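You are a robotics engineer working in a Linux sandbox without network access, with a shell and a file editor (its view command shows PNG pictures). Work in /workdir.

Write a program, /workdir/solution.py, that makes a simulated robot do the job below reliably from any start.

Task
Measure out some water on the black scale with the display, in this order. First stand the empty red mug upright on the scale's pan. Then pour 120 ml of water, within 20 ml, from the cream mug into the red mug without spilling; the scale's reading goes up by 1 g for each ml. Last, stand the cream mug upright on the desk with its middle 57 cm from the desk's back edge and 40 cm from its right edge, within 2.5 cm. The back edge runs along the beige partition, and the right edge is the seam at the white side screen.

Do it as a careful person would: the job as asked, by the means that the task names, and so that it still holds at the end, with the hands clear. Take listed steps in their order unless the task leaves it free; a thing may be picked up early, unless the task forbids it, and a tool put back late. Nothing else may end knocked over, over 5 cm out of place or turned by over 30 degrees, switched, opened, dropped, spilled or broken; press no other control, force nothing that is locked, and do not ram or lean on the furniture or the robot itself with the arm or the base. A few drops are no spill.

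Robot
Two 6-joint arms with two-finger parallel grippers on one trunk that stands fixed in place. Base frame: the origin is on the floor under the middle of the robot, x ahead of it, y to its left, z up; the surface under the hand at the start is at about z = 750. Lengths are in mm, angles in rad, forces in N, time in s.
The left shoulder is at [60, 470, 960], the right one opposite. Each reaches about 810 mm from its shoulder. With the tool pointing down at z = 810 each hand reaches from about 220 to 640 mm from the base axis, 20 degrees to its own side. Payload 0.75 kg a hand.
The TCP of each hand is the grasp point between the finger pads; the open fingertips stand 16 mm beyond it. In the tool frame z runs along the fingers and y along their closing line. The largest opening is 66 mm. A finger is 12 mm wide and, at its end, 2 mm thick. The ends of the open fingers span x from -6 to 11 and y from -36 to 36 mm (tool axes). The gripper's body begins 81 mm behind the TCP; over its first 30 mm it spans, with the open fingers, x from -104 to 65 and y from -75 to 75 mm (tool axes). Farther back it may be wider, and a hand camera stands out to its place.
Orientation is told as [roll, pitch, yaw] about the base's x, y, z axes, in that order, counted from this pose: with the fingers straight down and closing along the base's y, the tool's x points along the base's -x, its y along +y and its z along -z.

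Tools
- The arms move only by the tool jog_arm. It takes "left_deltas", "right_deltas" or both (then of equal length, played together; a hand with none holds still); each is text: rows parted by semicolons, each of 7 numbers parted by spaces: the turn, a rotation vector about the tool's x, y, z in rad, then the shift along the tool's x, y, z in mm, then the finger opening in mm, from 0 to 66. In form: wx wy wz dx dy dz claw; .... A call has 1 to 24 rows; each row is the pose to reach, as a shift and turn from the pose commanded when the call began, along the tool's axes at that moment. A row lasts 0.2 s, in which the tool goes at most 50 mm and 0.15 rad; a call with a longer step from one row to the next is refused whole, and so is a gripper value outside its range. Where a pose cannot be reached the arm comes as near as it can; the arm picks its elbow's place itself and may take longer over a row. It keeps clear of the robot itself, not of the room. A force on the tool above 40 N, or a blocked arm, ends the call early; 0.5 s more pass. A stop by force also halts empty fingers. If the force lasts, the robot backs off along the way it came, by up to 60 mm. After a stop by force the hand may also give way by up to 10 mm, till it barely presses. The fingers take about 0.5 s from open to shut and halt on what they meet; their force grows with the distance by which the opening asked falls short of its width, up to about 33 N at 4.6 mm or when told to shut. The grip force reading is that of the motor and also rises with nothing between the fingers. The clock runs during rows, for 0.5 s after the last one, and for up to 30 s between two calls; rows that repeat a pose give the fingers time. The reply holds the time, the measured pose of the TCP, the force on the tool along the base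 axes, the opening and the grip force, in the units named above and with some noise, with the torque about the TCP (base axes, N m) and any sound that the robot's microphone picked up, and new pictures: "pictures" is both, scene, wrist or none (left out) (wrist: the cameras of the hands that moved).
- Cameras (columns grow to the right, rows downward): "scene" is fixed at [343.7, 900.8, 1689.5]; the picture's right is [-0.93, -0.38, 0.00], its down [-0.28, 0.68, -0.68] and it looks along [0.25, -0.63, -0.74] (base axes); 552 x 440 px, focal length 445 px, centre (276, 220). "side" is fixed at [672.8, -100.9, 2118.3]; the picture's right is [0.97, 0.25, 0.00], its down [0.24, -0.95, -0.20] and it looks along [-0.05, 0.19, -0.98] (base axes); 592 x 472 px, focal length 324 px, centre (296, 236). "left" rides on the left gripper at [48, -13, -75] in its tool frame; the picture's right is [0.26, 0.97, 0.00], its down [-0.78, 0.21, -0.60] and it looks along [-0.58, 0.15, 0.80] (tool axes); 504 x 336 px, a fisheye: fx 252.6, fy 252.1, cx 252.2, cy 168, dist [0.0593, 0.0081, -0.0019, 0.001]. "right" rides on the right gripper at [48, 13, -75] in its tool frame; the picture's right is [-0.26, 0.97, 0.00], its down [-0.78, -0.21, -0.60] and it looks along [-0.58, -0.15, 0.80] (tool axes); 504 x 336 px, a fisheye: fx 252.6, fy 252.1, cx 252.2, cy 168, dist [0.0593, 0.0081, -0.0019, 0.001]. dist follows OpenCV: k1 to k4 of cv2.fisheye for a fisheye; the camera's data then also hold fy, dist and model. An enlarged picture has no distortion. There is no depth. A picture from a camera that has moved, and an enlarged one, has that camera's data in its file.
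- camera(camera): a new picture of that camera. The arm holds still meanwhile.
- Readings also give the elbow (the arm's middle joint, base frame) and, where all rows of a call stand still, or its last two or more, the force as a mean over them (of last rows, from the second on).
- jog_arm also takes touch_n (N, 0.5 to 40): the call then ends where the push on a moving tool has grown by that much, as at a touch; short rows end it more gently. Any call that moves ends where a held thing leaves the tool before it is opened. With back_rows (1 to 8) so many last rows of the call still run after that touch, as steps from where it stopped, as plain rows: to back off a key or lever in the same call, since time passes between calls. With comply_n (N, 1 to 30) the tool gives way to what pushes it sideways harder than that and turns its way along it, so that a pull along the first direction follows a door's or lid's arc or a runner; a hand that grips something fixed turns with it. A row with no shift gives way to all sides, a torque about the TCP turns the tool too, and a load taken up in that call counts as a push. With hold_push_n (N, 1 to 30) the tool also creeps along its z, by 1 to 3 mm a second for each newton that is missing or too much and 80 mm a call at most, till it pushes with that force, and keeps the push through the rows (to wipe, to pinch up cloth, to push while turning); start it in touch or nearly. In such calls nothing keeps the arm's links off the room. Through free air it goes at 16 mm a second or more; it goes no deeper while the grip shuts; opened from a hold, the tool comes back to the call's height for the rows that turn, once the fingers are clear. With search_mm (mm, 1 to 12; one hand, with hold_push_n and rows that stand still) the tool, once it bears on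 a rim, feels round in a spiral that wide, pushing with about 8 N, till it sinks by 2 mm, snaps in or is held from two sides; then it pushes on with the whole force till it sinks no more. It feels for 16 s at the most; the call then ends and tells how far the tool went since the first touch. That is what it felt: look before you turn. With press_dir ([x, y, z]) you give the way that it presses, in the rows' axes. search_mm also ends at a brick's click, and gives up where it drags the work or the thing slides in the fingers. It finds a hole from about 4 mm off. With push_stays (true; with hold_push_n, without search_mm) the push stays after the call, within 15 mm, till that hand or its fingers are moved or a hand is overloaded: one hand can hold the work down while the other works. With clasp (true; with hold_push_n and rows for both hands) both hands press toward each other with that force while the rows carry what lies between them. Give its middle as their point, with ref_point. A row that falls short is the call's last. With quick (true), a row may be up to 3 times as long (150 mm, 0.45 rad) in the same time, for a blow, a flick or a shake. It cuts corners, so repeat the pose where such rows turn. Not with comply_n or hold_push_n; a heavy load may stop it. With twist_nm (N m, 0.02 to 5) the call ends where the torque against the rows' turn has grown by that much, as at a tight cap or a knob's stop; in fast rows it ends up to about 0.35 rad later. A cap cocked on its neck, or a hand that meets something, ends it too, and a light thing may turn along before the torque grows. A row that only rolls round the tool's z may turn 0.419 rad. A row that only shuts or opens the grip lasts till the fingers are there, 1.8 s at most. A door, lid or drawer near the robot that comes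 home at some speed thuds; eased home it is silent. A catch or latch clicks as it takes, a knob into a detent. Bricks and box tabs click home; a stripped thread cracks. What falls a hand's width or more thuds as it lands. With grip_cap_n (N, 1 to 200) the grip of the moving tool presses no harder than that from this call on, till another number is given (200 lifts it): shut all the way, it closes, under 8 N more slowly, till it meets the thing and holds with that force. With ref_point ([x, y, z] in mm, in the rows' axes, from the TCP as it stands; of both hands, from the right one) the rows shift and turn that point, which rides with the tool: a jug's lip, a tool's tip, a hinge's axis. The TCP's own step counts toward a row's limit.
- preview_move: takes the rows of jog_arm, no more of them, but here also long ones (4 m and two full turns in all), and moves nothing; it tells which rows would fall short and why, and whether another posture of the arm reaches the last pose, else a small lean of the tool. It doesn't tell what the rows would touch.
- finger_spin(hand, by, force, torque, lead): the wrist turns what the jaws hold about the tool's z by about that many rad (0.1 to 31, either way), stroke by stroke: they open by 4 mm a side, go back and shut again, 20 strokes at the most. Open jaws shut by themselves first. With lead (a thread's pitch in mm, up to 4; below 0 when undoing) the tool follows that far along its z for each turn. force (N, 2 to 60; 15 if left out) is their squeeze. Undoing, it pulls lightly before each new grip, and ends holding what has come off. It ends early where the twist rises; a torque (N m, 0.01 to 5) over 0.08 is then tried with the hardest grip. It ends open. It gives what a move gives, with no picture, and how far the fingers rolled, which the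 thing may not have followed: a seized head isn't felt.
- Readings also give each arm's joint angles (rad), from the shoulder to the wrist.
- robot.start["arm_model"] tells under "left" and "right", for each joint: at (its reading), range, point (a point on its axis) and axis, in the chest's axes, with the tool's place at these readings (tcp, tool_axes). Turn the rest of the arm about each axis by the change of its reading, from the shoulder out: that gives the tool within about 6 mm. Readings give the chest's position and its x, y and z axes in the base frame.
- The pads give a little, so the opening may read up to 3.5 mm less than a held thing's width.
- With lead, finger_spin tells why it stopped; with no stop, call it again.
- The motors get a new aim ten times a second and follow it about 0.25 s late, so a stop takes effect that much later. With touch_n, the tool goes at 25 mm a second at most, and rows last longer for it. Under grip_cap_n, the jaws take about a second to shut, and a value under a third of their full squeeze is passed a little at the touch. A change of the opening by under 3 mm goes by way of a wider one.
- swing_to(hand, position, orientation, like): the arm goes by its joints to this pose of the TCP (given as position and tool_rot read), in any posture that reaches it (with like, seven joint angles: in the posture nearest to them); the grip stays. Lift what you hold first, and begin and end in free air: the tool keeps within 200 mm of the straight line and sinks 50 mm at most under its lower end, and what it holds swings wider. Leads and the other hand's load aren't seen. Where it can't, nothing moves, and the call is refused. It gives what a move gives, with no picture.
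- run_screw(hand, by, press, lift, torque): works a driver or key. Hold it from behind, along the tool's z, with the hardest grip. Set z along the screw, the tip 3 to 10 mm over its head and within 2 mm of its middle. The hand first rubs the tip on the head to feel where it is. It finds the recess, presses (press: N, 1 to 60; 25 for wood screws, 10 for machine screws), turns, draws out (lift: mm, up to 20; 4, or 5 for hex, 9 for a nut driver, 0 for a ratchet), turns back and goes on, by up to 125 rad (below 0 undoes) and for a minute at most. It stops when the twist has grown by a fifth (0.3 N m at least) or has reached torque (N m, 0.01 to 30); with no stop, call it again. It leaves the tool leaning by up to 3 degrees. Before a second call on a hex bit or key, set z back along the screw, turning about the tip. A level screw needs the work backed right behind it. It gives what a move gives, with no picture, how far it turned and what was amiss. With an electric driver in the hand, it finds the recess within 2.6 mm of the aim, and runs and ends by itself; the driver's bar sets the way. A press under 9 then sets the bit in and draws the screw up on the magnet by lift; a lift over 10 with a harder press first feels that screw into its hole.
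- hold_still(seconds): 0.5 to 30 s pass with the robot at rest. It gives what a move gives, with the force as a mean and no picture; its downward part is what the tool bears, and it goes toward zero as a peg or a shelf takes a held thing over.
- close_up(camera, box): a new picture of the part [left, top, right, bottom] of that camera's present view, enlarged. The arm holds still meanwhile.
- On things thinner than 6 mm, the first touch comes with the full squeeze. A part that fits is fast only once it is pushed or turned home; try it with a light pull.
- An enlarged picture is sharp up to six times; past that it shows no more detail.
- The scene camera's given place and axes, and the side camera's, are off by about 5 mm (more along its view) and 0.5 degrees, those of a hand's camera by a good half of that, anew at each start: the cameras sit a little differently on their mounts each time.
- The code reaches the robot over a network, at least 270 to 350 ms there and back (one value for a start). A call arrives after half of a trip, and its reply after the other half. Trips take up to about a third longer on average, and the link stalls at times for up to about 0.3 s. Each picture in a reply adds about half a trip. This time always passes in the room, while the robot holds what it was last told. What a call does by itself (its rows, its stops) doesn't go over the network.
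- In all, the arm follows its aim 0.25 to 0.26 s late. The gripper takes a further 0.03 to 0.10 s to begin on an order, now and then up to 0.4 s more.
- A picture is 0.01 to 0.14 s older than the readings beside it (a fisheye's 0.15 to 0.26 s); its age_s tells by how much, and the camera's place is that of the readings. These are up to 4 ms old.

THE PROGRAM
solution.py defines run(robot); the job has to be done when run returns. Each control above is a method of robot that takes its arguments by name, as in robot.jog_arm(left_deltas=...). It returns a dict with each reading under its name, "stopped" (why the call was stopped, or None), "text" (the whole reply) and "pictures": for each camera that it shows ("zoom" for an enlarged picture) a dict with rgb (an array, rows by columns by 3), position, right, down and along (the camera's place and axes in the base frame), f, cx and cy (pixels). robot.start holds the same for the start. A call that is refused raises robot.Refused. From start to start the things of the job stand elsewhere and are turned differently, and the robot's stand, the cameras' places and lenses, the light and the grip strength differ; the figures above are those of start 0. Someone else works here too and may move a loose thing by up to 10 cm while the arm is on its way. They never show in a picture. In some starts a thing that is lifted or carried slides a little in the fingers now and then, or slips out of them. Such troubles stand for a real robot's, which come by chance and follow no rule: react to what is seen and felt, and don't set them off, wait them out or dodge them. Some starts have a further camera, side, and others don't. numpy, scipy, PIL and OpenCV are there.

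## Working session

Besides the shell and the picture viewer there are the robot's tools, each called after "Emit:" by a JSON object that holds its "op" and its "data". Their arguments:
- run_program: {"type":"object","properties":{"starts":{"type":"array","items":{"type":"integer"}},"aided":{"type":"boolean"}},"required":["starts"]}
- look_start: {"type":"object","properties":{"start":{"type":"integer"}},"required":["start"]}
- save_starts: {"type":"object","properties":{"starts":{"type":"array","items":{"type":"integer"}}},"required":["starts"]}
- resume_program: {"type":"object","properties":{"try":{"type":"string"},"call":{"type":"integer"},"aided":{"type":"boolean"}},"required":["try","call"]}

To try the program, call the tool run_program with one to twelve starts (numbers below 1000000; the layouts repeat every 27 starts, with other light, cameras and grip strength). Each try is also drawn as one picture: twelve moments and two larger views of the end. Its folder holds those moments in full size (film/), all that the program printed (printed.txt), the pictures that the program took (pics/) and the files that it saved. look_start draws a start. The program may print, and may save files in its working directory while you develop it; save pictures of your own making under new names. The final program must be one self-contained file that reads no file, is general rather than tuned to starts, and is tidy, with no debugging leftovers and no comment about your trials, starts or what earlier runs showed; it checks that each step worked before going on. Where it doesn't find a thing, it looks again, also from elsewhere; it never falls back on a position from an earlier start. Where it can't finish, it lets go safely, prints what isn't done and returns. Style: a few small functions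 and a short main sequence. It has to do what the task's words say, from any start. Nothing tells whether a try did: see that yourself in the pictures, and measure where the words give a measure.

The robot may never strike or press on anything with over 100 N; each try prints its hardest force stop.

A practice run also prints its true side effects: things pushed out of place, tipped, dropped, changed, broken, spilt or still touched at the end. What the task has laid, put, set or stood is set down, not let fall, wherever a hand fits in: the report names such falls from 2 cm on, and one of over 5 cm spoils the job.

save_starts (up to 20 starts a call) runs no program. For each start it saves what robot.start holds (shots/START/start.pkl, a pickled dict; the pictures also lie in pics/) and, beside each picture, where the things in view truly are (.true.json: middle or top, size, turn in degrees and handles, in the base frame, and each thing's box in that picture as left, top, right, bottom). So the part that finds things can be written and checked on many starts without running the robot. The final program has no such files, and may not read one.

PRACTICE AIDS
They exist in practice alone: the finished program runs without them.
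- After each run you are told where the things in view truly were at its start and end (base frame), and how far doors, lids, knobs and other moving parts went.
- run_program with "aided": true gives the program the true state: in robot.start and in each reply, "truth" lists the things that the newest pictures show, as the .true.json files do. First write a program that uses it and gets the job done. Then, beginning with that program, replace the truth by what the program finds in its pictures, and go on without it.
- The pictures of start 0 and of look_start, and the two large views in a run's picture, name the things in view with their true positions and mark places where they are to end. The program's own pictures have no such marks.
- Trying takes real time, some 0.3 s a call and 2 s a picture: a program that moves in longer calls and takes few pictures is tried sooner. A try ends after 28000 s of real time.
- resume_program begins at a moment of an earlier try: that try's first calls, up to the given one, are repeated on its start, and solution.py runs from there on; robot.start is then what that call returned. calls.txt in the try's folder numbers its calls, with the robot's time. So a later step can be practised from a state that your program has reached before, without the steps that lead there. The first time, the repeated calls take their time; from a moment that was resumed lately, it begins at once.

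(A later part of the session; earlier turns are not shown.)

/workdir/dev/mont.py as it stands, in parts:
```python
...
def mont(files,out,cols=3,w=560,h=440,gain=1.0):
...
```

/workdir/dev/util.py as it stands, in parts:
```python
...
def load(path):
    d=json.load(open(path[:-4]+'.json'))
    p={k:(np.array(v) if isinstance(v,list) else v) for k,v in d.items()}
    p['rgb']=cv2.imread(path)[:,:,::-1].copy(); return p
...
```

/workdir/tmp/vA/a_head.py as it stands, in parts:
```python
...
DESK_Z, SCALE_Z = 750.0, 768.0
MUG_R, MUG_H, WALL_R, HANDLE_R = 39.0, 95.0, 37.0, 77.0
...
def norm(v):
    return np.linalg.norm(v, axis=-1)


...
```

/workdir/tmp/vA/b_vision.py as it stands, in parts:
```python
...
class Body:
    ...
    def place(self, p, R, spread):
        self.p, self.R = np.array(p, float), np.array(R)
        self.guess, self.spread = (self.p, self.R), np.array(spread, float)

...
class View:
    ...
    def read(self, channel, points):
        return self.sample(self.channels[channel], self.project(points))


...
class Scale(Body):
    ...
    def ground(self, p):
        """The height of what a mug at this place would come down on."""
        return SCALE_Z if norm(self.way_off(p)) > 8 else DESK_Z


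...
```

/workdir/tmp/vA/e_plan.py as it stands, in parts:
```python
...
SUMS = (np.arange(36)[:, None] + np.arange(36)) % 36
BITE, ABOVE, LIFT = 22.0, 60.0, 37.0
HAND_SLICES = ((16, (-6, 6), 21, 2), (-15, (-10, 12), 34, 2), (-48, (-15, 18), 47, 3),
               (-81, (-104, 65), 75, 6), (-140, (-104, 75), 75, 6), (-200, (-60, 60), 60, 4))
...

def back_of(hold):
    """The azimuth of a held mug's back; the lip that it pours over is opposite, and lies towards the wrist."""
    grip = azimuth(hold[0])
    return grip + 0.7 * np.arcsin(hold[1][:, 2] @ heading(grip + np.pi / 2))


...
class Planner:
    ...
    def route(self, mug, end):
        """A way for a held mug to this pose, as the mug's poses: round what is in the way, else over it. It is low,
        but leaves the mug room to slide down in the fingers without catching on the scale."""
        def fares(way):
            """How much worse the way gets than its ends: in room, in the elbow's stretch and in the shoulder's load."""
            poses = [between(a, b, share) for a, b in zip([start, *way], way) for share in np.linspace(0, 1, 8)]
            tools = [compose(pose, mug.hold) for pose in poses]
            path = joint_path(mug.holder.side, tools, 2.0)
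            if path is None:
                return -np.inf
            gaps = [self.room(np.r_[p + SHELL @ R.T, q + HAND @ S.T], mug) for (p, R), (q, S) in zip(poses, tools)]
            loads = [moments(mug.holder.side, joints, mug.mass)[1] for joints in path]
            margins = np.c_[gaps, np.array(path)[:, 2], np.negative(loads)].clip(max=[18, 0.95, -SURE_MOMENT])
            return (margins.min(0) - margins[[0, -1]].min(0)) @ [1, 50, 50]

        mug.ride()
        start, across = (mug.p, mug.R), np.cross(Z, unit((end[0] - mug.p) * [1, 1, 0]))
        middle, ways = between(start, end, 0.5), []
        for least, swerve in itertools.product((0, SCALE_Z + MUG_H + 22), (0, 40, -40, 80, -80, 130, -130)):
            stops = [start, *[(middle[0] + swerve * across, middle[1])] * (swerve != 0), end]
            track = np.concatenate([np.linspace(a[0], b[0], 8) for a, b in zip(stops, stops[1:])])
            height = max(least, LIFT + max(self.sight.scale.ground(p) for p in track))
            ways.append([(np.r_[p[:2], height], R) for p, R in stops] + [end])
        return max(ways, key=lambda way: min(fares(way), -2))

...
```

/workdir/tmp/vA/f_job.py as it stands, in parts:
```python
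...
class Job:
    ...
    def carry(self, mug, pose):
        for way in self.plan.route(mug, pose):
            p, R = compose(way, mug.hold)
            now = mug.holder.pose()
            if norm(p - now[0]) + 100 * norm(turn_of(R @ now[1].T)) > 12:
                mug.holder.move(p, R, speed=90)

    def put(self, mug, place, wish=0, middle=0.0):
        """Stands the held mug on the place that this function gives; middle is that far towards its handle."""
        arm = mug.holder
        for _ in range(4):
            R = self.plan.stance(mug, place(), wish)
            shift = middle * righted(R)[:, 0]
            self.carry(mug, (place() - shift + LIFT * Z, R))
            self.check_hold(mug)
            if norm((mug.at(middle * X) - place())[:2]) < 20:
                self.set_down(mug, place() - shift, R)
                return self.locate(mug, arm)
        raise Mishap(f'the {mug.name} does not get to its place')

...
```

View /workdir/runs/047_start1035/film.png

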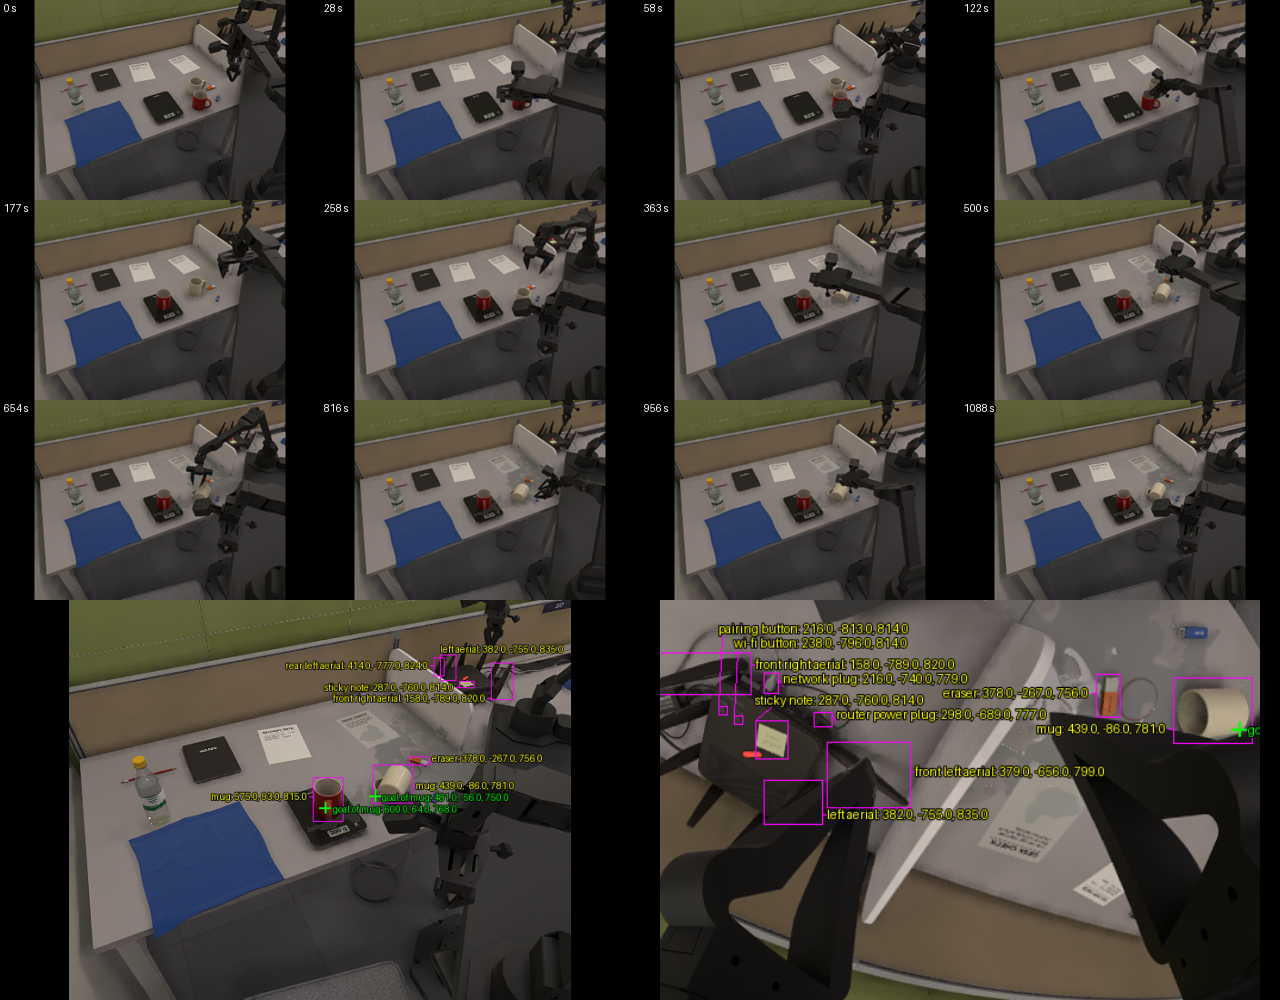

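```bash
cd /workdir/runs/047_start1035; sed -n 40,200p calls.txt | tr '\n' ';' | sed 's/ s / /g'; echo; ls pics | grep png | head -120 | tr '\n' ' '; cmp solution.py ../../solution.py && echo same
```

```text
40 72.6 camera;41 80.5 jog_arm;42 82.7 jog_arm;43 83.0 close_up;44 83.5 close_up;45 90.0 jog_arm;46 93.0 jog_arm;47 93.3 close_up;48 93.8 close_up;49 95.3 hold_still;50 95.6 camera;51 99.7 jog_arm;52 102.3 jog_arm;53 105.4 jog_arm;54 105.8 close_up;55 106.4 close_up;56 107.9 hold_still;57 108.2 camera;58 111.7 jog_arm;59 112.1 close_up;60 112.6 close_up;61 114.1 hold_still;62 114.4 camera;63 117.3 jog_arm;64 119.8 jog_arm;65 121.6 jog_arm;66 124.0 jog_arm;67 124.3 close_up;68 124.9 close_up;69 126.4 hold_still;70 126.7 camera;71 130.1 jog_arm;72 134.0 jog_arm;73 134.3 close_up;74 134.8 close_up;75 136.3 hold_still;76 136.6 camera;77 140.1 jog_arm;78 142.7 jog_arm;79 144.7 jog_arm;80 146.5 jog_arm;81 149.2 jog_arm;82 151.0 jog_arm;83 151.3 close_up;84 151.8 close_up;85 153.3 hold_still;86 153.7 camera;87 154.7 close_up;88 155.2 close_up;89 157.5 hold_still;90 158.9 hold_still;91 159.2 close_up;92 159.7 close_up;93 161.8 hold_still;94 163.1 hold_still;95 163.4 close_up;96 164.0 close_up;97 167.2 jog_arm;98 172.6 jog_arm;99 177.5 jog_arm;100 177.8 close_up;101 178.3 close_up;102 179.8 hold_still;103 180.1 camera;104 185.6 jog_arm;105 190.4 jog_arm;106 190.8 close_up;107 191.3 close_up;108 192.8 hold_still;109 193.1 camera;110 198.4 jog_arm;111 198.7 close_up;112 199.3 close_up;113 206.3 jog_arm;114 209.4 jog_arm;115 209.7 close_up;116 210.2 close_up;117 211.7 hold_still;118 212.1 camera;119 214.9 jog_arm;120 215.2 close_up;121 215.8 close_up;122 217.2 hold_still;123 217.6 camera;124 220.3 jog_arm;125 222.9 jog_arm;126 224.8 jog_arm;127 227.4 jog_arm;128 227.8 close_up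;129 228.3 close_up;130 229.8 hold_still;131 230.2 camera;132 234.2 jog_arm;133 234.5 close_up;134 235.0 close_up;135 236.6 hold_still;136 236.9 camera;137 240.2 jog_arm;138 242.6 jog_arm;139 244.7 jog_arm;140 246.5 jog_arm;141 249.2 jog_arm;142 251.0 jog_arm;143 251.3 close_up;144 251.8 close_up;145 253.4 hold_still;146 253.7 camera;147 258.1 jog_arm;148 263.3 jog_arm;149 269.0 jog_arm;150 270.4 jog_arm;151 273.5 jog_arm;152 273.8 close_up;153 274.3 close_up;154 275.8 hold_still;155 276.2 camera;156 279.6 jog_arm;157 279.9 close_up;158 280.4 close_up;159 281.9 hold_still;160 282.2 camera;161 285.3 jog_arm;162 288.1 jog_arm;163 289.9 jog_arm;164 292.3 jog_arm;165 292.6 close_up;166 293.2 close_up;167 294.7 hold_still;168 295.0 camera;169 298.1 jog_arm;170 302.7 jog_arm;171 307.4 jog_arm;172 307.7 close_up;173 308.3 close_up;174 309.8 hold_still;175 310.1 camera;176 311.6 hold_still;177 311.9 camera;178 316.2 jog_arm;179 317.3 swing_to;180 321.7 jog_arm;181 323.4 jog_arm;182 325.2 jog_arm;183 327.9 jog_arm;184 329.7 jog_arm;185 331.7 jog_arm;186 336.8 jog_arm;187 337.1 close_up;188 337.6 close_up;189 340.0 hold_still;190 341.3 hold_still;191 341.6 close_up;192 342.1 close_up;193 344.2 hold_still;194 345.5 hold_still;195 345.8 close_up;196 346.4 close_up;197 352.6 jog_arm;198 353.7 jog_arm;199 356.7 jog_arm;200 357.0 close_up;
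000_left.png 000_right.png 000_scene.png 000_side.png 007_scene.png 008_side.png 011_scene.png 012_side.png 014_left.png 017_scene.png 018_side.png 020_left.png 023_zoom.png 024_zoom.png 026_left.png 030_scene.png 031_side.png 033_right.png 036_scene.png 037_side.png 039_right.png 040_zoom.png 041_zoom.png 045_zoom.png 046_zoom.png 048_right.png 052_zoom.png 053_zoom.png 057_zoom.png 058_zoom.png 061_left.png 066_zoom.png 067_zoom.png 070_left.png 072_zoom.png 073_zoom.png 076_left.png 082_zoom.png 083_zoom.png 085_left.png 089_zoom.png 090_zoom.png 092_left.png 101_zoom.png 102_zoom.png 104_left.png 105_zoom.png 106_zoom.png 110_zoom.png 111_zoom.png 114_zoom.png 115_zoom.png 121_zoom.png 122_zoom.png 124_left.png 128_zoom.png 129_zoom.png 131_right.png 133_zoom.png 134_zoom.png 138_zoom.png 139_zoom.png 141_right.png 143_zoom.png 144_zoom.png 147_right.png 152_zoom.png 153_zoom.png 156_right.png 158_zoom.png 159_zoom.png 161_right.png 169_zoom.png 170_zoom.png 172_right.png 180_zoom.png 181_zoom.png 183_left.png 185_zoom.png 186_zoom.png 188_left.png 194_zoom.png 195_zoom.png 197_left.png 202_zoom.png 203_zoom.png 205_left.png 207_right.png 218_zoom.png 219_zoom.png 222_zoom.png 223_zoom.png 227_zoom.png 228_zoom.png 232_zoom.png 233_zoom.png 235_left.png 239_zoom.png 240_zoom.png 242_left.png 244_zoom.png 245_zoom.png 247_left.png 250_zoom.png 251_zoom.png 253_left.png 256_zoom.png 257_zoom.png 259_right.png 265_zoom.png 266_zoom.png 268_left.png 271_zoom.png 272_zoom.png 275_left.png 277_zoom.png 278_zoom.png 280_left.png 286_zoom.png 287_zoom.png same
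```

```bash
cd /workdir/dev; cat mont.py; python - <<'E'
import cv2
from mont import mont
d='/workdir/runs/047_start1035/pics/'
n=['185_zoom','188_left','194_zoom','195_zoom','197_left','202_zoom','203_zoom','205_left','207_right','218_zoom','219_zoom','235_left']
mont([cv2.imread(d+x+'.png') for x in n],'/workdir/tmp/m.png',4,400,300,1.3)
E
```

```text
import sys,cv2,numpy as np,glob,os
def mont(files,out,cols=3,w=560,h=440,gain=1.0):
    ims=[]
    for f in files:
        im=cv2.imread(f) if isinstance(f,str) else f
        s=min(w/im.shape[1],h/im.shape[0]); im=cv2.resize(im,None,fx=s,fy=s,interpolation=cv2.INTER_AREA if s<1 else cv2.INTER_CUBIC)
        if gain!=1: im=(255*(im/255.)**(1/gain)).astype(np.uint8)
        c=np.zeros((h,w,3),np.uint8); c[:im.shape[0],:im.shape[1]]=im[:h,:w]
        if isinstance(f,str): cv2.putText(c,os.path.basename(f)[:-4],(4,16),0,0.5,(0,255,255),1)
        ims.append(c)
    while len(ims)%cols: ims.append(np.zeros((h,w,3),np.uint8))
    cv2.imwrite(out,np.vstack([np.hstack(ims[i:i+cols]) for i in range(0,len(ims),cols)]))
if __name__=='__main__':
    d=sys.argv[1]; cols=int(sys.argv[2]); w=int(sys.argv[3])
    fs=[]
    for a in sys.argv[4:]: fs+=sorted(glob.glob(f'{d}/pics/{a}*.png'))
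    mont(fs,'/workdir/tmp/m.png',cols,w,int(w*0.78),1.3)
```

View /workdir/tmp/m.png

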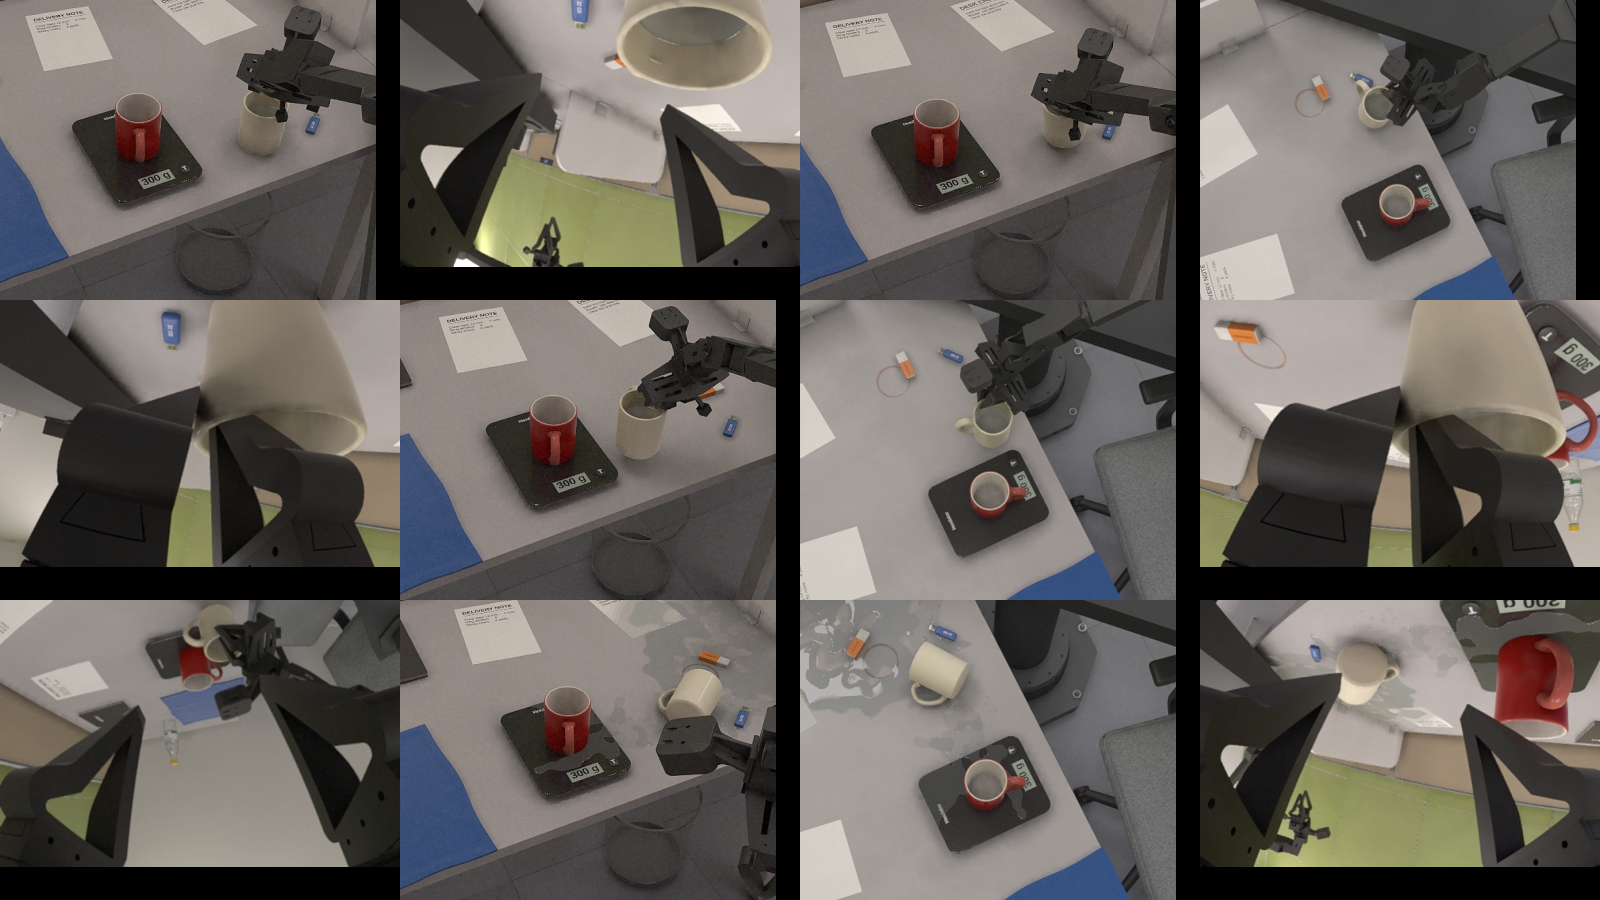

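```bash
cd /workdir; cat > dev/bites.py <<'E'
import glob,re,sys
for d in sorted(glob.glob('/workdir/runs/0[34]*_start*')):
    if d.split('/')[-1][:3] < '032': continue
    try: L=open(d+'/trace.txt').read().splitlines()
    except: continue
    cur=None; out=[]
    for l in L:
        if 'TAKE' in l:
            w=l[14:].split(); cur=[w[1][0].upper()+w[2][0]+w[w.index('lean')+1]]; out.append(cur)
        elif cur is not None:
            m=re.search(r'tilt [\d.]+/(\d+) hold r\d+ bite(-?\d+) lean(-?\d+) roll-?\d+ gap ([\d.]+) raw (-?\d+)',l)
            if m: cur.append(f"{m[5]}"+('t' if int(m[1])>25 else ''))
            elif 'left the tool' in l: cur.append('OUT')
            elif 'sliding out' in l: cur.append('slid')
    for c in out:
        print(d.split('/')[-1],*c)
E
python dev/bites.py > tmp/bites.txt; wc -l tmp/bites.txt; echo "lean 45/38 cream:"; grep -E " C[lr](45|38) " tmp/bites.txt | cut -d_ -f2- | sed 's/start//' | paste -sd'|' | fold -w 220; echo; echo "lean 30/38/45 red:"; grep -E " R[lr](45|38|30) " tmp/bites.txt | cut -d_ -f2- | sed 's/start//' | paste -sd'|' | fold -w 220
```

```text
359 tmp/bites.txt
lean 45/38 cream:
100 Cl45 12 11 11t 10t 9t 10t 11|102 Cl38 14 14 11t 12t 11t 11t 12t 12|82 Cl38 17 16 21 22 23 15t 15t 12t|83 Cl45 10 13 10t 9t 11t 10t 10t 9t 12|85 Cl38 18 17 15t 16t 16t 17t 17|90 Cl45 4 slid|90 Cl45 13 12 11t 9t 9t 9t 
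9t|93 Cl38 18 17 19t 18t 18t 19t 18t 19t 14|100 Cl45 12 12 10t 10t 10t 10t 10t 9|102 Cl38 15 -9 slid|102 Cl38 13 15 14t 14t 13t 17|109 Cl45 9 8 6t 5t 4t 4t 7|110 Cl45 11 12 9t 9t 8t 8t 8t 11|81 Cr38 19 20|81 Cl45 9 9 9t 
9t 8t 8t 8t 9t 8t 9t 12|97 Cl45 11 9 9t 9t 8t 9t 7t|108 Cr38 8 12 11|108 Cl45 10 11 14 16 11t 9t 5|110 Cl45 -15 slid|110 Cl45 10 8 7t 5t|124 Cl45 9 7 6t 6t 6t 5t 8|135 Cr38 15 13|135 Cl45 12 10 11t 9t 9t 10t|135 Cl45 14 
13|90 Cl45 8 15 9t 10t 8t 7t 7t|117 Cl45 12 11 11t 9t 9t 8t 8t|136 Cl45 5 slid|144 Cl45 13 12 12t 13t 12t 12t|151 Cl45 12 14 14t 12t 14|162 Cr38 16 14|162 Cl45 11 12 9t 9t 7t 7t 8t 12|136 Cl45 4 slid|136 Cl45 6 5 7 7 8|1
36 Cl45 5 6 8 10 13|136 Cl45 7 5 6 5 7|136 Cl45 10 6 6 7 7|136 Cl45 7 6 6 7 8|136 Cl38 12 15 15 16 16|136 Cl38 12|137 Cl45 6 12 12 13 13t 13t 14t 14t 13t 13t 10|139 Cl38 17 17 15t 17t 18t 17t 18t 17t 17|141 Cl38 14 15 16
t 16t 15t 15|147 Cl45 10 5 slid|147 Cl45 8 4 slid|147 Cr38 18 15|136 Cl45 6 7 7t 6t 6t 7t 5t|163 Cl45 12 10 8t 8t 7t 7t 7t 7t 7t 7t|164 Cl45 13 12 11t 12t 10t 13|171 Cl45 10 9 9t 9t 8|174 Cl38 15 16 15t 16t 17t 16|178 Cl
45 10 11 9t 7t 6t 5t 7|181 Cl45 11 10 11t 11t 13t 13t 12t 11|183 Cl38 16 15 14t 15t 15t 15t 15|184 Cl38 14 15 15t 14t 15t 15t 16t 15|189 Cr38 11 11|189 Cl45 13 OUT|189 Cl45 19 OUT|189 Cl45 16 15 14t 13t 11t 10t 9|189 Cr3
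8 11 12|189 Cl45 11 13 14t 12t 9t 10|190 Cl45 9 8 7t 6t 6t 5t 5t 6t 5t|191 Cl45 11 11 11t 11t 9t 8t 7t 8t|198 Cl45 9 13 12t 12t 12t 11t 11t|205 Cl45 10 12 8t 9t 7t 7t 5t 4|216 Cr38 17 17|216 Cl45 10 11 10t 10t 11t 10t 9t
 10|243 Cr38 13 14|243 Cl45 9 6 3t 3t 2t|243 Cl45 10 11|136 Cl45 7 7 7t 8t 7t 7t 4|137 Cl45 12 8 11t 12t 13t 9|193 Cl38 17 17 11t 12t 10t 9t 8t 11|195 Cl38 16 14 12t 12t 12t 13t 14|217 Cl45 10 7 6t 6t 7t 7t 6t|218 Cl45 1
1 8 7t 10t 8t 8t 7t|225 Cl45 16 12 16t 16t 18t 18t 18t 11|232 Cl45 12 11 11t 9t 9t 9t 9t|270 Cr38 18 15|270 Cl45 8 11 10t 10t 7t 8t 7t|270 Cl45 12 16|163 Cl45 15 13 11t 10t 9t 9t 13|191 Cl45 10|191 Cl45 12 11 11t 10t 9t 
9t 8|198 Cl45 11|198 Cl45 12 12 12t 9t 12t 11t 10t 10t 10t 8t 11|217 Cl45 -10 slid|217 Cl45 OUT|217 Cl45 14 9 7t 7t 8t 6t 7t 7t 3|218 Cl45 10 8 8t 8t 6t 6t 7t 8|232 Cl45 9 9 9t 8t 7t 8t 7t 10|243 Cr38 17 18|243 Cl45 -11 
slid|243 Cl45 9 10 8t 9t 10t 8t 7t 6t 10|270 Cr38 13 12|270 Cl45 18 12 12t 9t 9t 10t 12|217 Cl38 15 15 13t 13t 13t 12t|271 Cl45 10 11 9t 9t 8t 8t 7t 10|117 Cl38 19 19 18t 19t 18t 19t 18t 17|136 Cl45 5 5 slid|136 Cl45 4 s
lid|136 Cl45 5 slid|136 Cl45 6 7 6t 5t 6t 6t 5t 2|137 Cl45 14 10 11t 11t 12t 11t 7|178 Cl45 9 11 6t 8t|178 Cl45 14 13 9t 7t 7t 10t 10|216 Cr38 19 18|216 Cl45 11 9 10t 10t 10t 10|225 Cl45 13 13 14t 14t 14t 13t 11|232 Cl45
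 10 9 10t 8t 8t 7t 10

lean 30/38/45 red:
82 Rl38 16 16|83 Rl45 11 16|90 Rl45 12 16|109 Rl38 18 19|110 Rl45 10 12|81 Rl45 14 16|90 Rl45 13 OUT|97 Rl45 13 12|97 Rl45 12 15|108 Rl45 9 14|110 Rl45 10 13|117 Rl45 13 15|124 Rl45 12 13|135 Rl45 13 15|136 Rl38 12 13|13
7 Rl45 10 12|90 Rl45 13 16|117 Rl45 11|117 Rl45 13 13|136 Rl38 12 13|137 Rl45 12 13|144 Rl38 19 22|151 Rl45 16 19|162 Rl45 12 15|136 Rl38 13 13|137 Rl45 11 13|136 Rl38 13 13|163 Rl38 21 22|164 Rl45 14 17|171 Rl45 12 12|1
78 Rl45 12 14|189 Rl45 14 16|189 Rl45 16 17|190 Rl38 18 17|191 Rl45 12 13|198 Rl45 12 14|205 Rl45 10 13|216 Rl45 11 14|243 Rl45 10 10|243 Rl45 10|243 Rl45 12 12|136 Rl38 13 14|137 Rl45 11 12|217 Rl38 19 16|218 Rl45 12|21
8 Rl45 11 13|225 Rl38 23 21|232 Rl45 10|232 Rl45 11|232 Rl45 13 12|232 Rl45 14 14|270 Rl45 9|270 Rl45 10|270 Rl45 12|270 Rl45 10 14|163 Rl38 21 21|191 Rl45 -3 slid|191 Rl45 12 15|198 Rl45 12 14 14|217 Rl45 11 12|218 Rl45
 12 13|232 Rl45 12 15|243 Rl45 9 9 9|270 Rl45 10 14|217 Rl38 16 13|271 Rl45 10 10|117 Rl45 12 13|136 Rl45 4 slid|136 Rl45 4 slid|136 Rl45 5 8|137 Rl45 10 10|178 Rl45 13 13|216 Rl45 10 13|217 Rl38 14 OUT|225 Rl45 14 10|23
2 Rl45 11 13
```

```bash
cd /workdir; cat dev/exp_bite.py | head -50; python - <<'E'
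import re,collections
S=collections.defaultdict(lambda:[0,0,0,0]); sl=[]
for l in open('/workdir/tmp/bites.txt'):
    w=l.split(); k=w[1][0]+w[1][2:]
    S[k][0]+=1; S[k][1]+='OUT' in w; S[k][2]+='slid' in w
    v=[x for x in w[2:] if x not in('OUT','slid')]
    b=[int(x.rstrip('t')) for x in v]
    lean=int(w[1][2:])
    if lean<=15 and b and (b[0]<14 or any(x-y>5 for x,y in zip(b,b[1:]))): sl.append(' '.join(w[1:]))
for k in sorted(S): print(k,S[k][:3])
print(' | '.join(sl))
E
```

```text
def _exp(robot):
    job = Job(robot); job.survey(); cream = job.cream; left = job.arms[0]
    global RELAY_COST; RELAY_COST = 1e9
    job.fetch(job.red, lambda: job.plan.putting(job.red, job.scale.at(PAN_AT))); job.put(job.red, lambda: job.scale.at(PAN_AT))
    spot = job.sight.desk.at([-540, 350, 0]); wish = 5 * (1 - np.cos(ANGLES + 70 * DEG))
    job.fetch(cream, lambda: job.plan.putting(cream, spot, wish)); job.put(cream, lambda: spot, wish)
    for lean, bite, off in CASES:
        def pin(lean, side): return np.array([WALL_R, -side * off, MUG_H - bite]), tool(-side * np.pi / 2, lean)
        job.plan.holds = [Hold(left, pin(lean * DEG, -1), pin(0.85 * lean * DEG, -1), lean * DEG, -1)]
        try:
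            T('CASE', lean, bite, off)
            job.fetch(cream, lambda: np.zeros((1, 36)))
            back = azimuth(cream.R[:, 0]) + back_of(cream.hold); hold = pouring_hold(cream.hold)
            red = np.r_[(spot + 20 * unit(SHOULDER['left'] - spot) - 60 * heading(back))[:2], 740]
            left.move(*compose(tilted(red, back, 22), hold), speed=80)
            for k in range(3):
                left.follow(left.solve([compose(tilted(red, back, t - 24, r, g - 10), hold) for t, r, g in burst(48, 67)]), learn=0)
            job.check_hold(cream)
            job.put(cream, lambda: spot, wish)
        except Mishap as m:
            print(m); job.recover()
    job.recover()
_run = _exp
_g = Arm.grip
def _grip(s, o):
    _g(s, o)
    if o == 0: T('GAP', s.gap)
Arm.grip = _grip
CASES = [(45, 18, 5), (45, 22, 8), (45, 22, 12), (45, 25, 12), (45, 18, 10), (38, 18, 5), (38, 22, 8), (38, 22, 12), (30, 18, 5), (30, 22, 7), (45, 24, 8)]
C0 [18, 1, 4]
C15 [53, 1, 6]
C30 [46, 2, 3]
C38 [30, 0, 1]
C45 [80, 3, 11]
R0 [50, 3, 2]
R15 [6, 0, 0]
R38 [15, 1, 0]
R45 [61, 1, 3]
Rl0 22 -3 -2 | Cl15 -6 slid | Cl15 -14 slid OUT | Cl0 20 10 11t 10t 10t 10t 9 | Cr0 1 slid | Cr0 -22 OUT | Cr15 -8 slid | Cr15 21 -4 | Cr15 23 17 | Rl0 2 slid | Cl0 19 14 5t 6t 6t 6t -4 | Cl0 -7 slid | Cl15 22 -9 slid | Cl15 -7 slid | Cl15 23 17 18t 17t 8 | Rl0 2 slid | Rl0 23 17 | Cl0 -2 slid | Cl0 1 slid | Cr15 20 -5 | Rl0 22 15 | Cr15 -9 slid | Rl0 8 OUT | Cl15 18 16 13t 7t 8t 9t 8 | Cr15 21 15
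```

```bash
cd /workdir/dev; cat > sagz.py <<'E'
import glob,re,pickle,ast,numpy as np,collections
R=collections.defaultdict(list)
for d in sorted(glob.glob('/workdir/runs/0[34]*_start*')):
    if d.split('/')[-1][:3] < '036': continue
    try: L=open(d+'/trace.txt').read().splitlines(); log=pickle.load(open(d+'/log.pkl','rb'))
    except Exception: continue
    end=None; poured=False
    for l in L:
        if 'TAKE' in l: w=l[14:].split(); key=w[1][0].upper()+('lean' if int(w[w.index('lean')+1])>=38 else 'straight'); poured=False
        elif 'BURST' in l: poured=True
        elif ' route ' in l: end=np.array(ast.literal_eval(l.split('route ')[1])[-1])
        elif '!!!' in l or ' SET ' in l: end=None
        elif end is not None and ' look ' in l:
            i=int(l[1:4]); ms=[t for n,k,r in log[max(i-4,0):i+1] if isinstance(r,dict) for t in (r.get('truth') or []) if t['name']=='mug']
            if ms:
                m=min(ms[::-1],key=lambda t:np.linalg.norm(np.array(t['centre'])[:2]-end[:2])); t=np.radians(m['tilt'])
                low=m['centre'][2]-47.5*np.cos(t)-39*np.sin(t)
                if np.linalg.norm(np.array(m['centre'])[:2]-end[:2])<50: R[key+(' after pour' if poured else '')].append(low-end[2])
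            end=None
for k,v in sorted(R.items()): print(k,len(v),'lowest',np.sort(v)[:8].round(),'median',np.median(v).round(1))
E
python sagz.py
```

```text
Clean 67 lowest [-11.  -9.  -8.  -8.  -6.  -6.  -5.  -5.] median -1.8
Clean after pour 35 lowest [-12.  -9.  -9.  -9.  -8.  -8.  -8.  -7.] median -4.5
Cstraight 76 lowest [-36. -34. -30.  -7.  -7.  -7.  -6.  -6.] median -0.5
Cstraight after pour 33 lowest [-13.  -6.  -4.  -4.  -4.  -4.  -4.  -3.] median 0.2
Rlean 43 lowest [-12. -12. -10.  -9.  -6.  -6.  -6.  -5.] median -0.8
Rstraight 42 lowest [-10.  -9.  -8.  -6.  -6.  -5.  -5.  -5.] median -1.2
```

```bash
cd /workdir; python - <<'E'
import re
def sub(f,a,b):
    s=open(f).read(); assert s.count(a)==1,(f,a,s.count(a)); open(f,'w').write(s.replace(a,b))
sub('src/e_plan.py','''BITE, ABOVE, LIFT = 22.0, 60.0, 37.0
HAND_SLICES = ((16, (-6, 6), 21, 2),''','''BITE, ABOVE, LIFT, LEAST_LIFT, FINGERTIP = 22.0, 60.0, 37.0, 25.0, 16.0
HAND_SLICES = ((FINGERTIP, (-6, 6), 21, 2),''')
sub('src/e_plan.py','''def back_of(hold):''','''def carrying_height(hold):
    """As high as the fingertips reach into a mug: it clears things if it slides, and hardly falls if it slips out."""
    return np.clip(MUG_H - (hold[0] + FINGERTIP * hold[1][:, 2])[2], LEAST_LIFT, LIFT)


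def back_of(hold):''')
sub('src/e_plan.py','''        """A way for a held mug to this pose, as the mug's poses: round what is in the way, else over it. It is low,
        but leaves the mug room to slide down in the fingers without catching on the scale."""''','''        """A low way for a held mug to this pose, as the mug's poses: round what is in the way, else over it."""''')
sub('src/e_plan.py','''        for least, swerve in itertools.product((0, SCALE_Z + MUG_H + 22), (0, 40, -40, 80, -80, 130, -130)):''','''        for least, swerve in itertools.product((DESK_Z + LIFT, SCALE_Z + MUG_H + 22), (0, 40, -40, 80, -80, 130, -130)):''')
sub('src/e_plan.py','''height = max(least, LIFT + max(self.sight.scale.ground(p) for p in track))''','''height = max(least, carrying_height(mug.hold) + max(self.sight.scale.ground(p) for p in track))''')
sub('src/f_job.py','''self.carry(mug, (place() - shift + LIFT * Z, R))''','''self.carry(mug, (place() - shift + carrying_height(mug.hold) * Z, R))''')
E
awk 'length>120' src/*.py; diff -r old/src18 src; ./build.sh
```

```text
diff -r old/src18/e_plan.py src/e_plan.py
9,10c9,10
< BITE, ABOVE, LIFT = 22.0, 60.0, 37.0
< HAND_SLICES = ((16, (-6, 6), 21, 2), (-15, (-10, 12), 34, 2), (-48, (-15, 18), 47, 3),
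---
> BITE, ABOVE, LIFT, LEAST_LIFT, FINGERTIP = 22.0, 60.0, 37.0, 25.0, 16.0
> HAND_SLICES = ((FINGERTIP, (-6, 6), 21, 2), (-15, (-10, 12), 34, 2), (-48, (-15, 18), 47, 3),
27a28,32
> def carrying_height(hold):
>     """As high as the fingertips reach into a mug: it clears things if it slides, and hardly falls if it slips out."""
>     return np.clip(MUG_H - (hold[0] + FINGERTIP * hold[1][:, 2])[2], LEAST_LIFT, LIFT)
> 
> 
164,165c169
<         """A way for a held mug to this pose, as the mug's poses: round what is in the way, else over it. It is low,
<         but leaves the mug room to slide down in the fingers without catching on the scale."""
---
>         """A low way for a held mug to this pose, as the mug's poses: round what is in the way, else over it."""
181c185
<         for least, swerve in itertools.product((0, SCALE_Z + MUG_H + 22), (0, 40, -40, 80, -80, 130, -130)):
---
>         for least, swerve in itertools.product((DESK_Z + LIFT, SCALE_Z + MUG_H + 22), (0, 40, -40, 80, -80, 130, -130)):
184c188
<             height = max(least, LIFT + max(self.sight.scale.ground(p) for p in track))
---
>             height = max(least, carrying_height(mug.hold) + max(self.sight.scale.ground(p) for p in track))
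diff -r old/src18/f_job.py src/f_job.py
202c202
<             self.carry(mug, (place() - shift + LIFT * Z, R))
---
>             self.carry(mug, (place() - shift + carrying_height(mug.hold) * Z, R))
```

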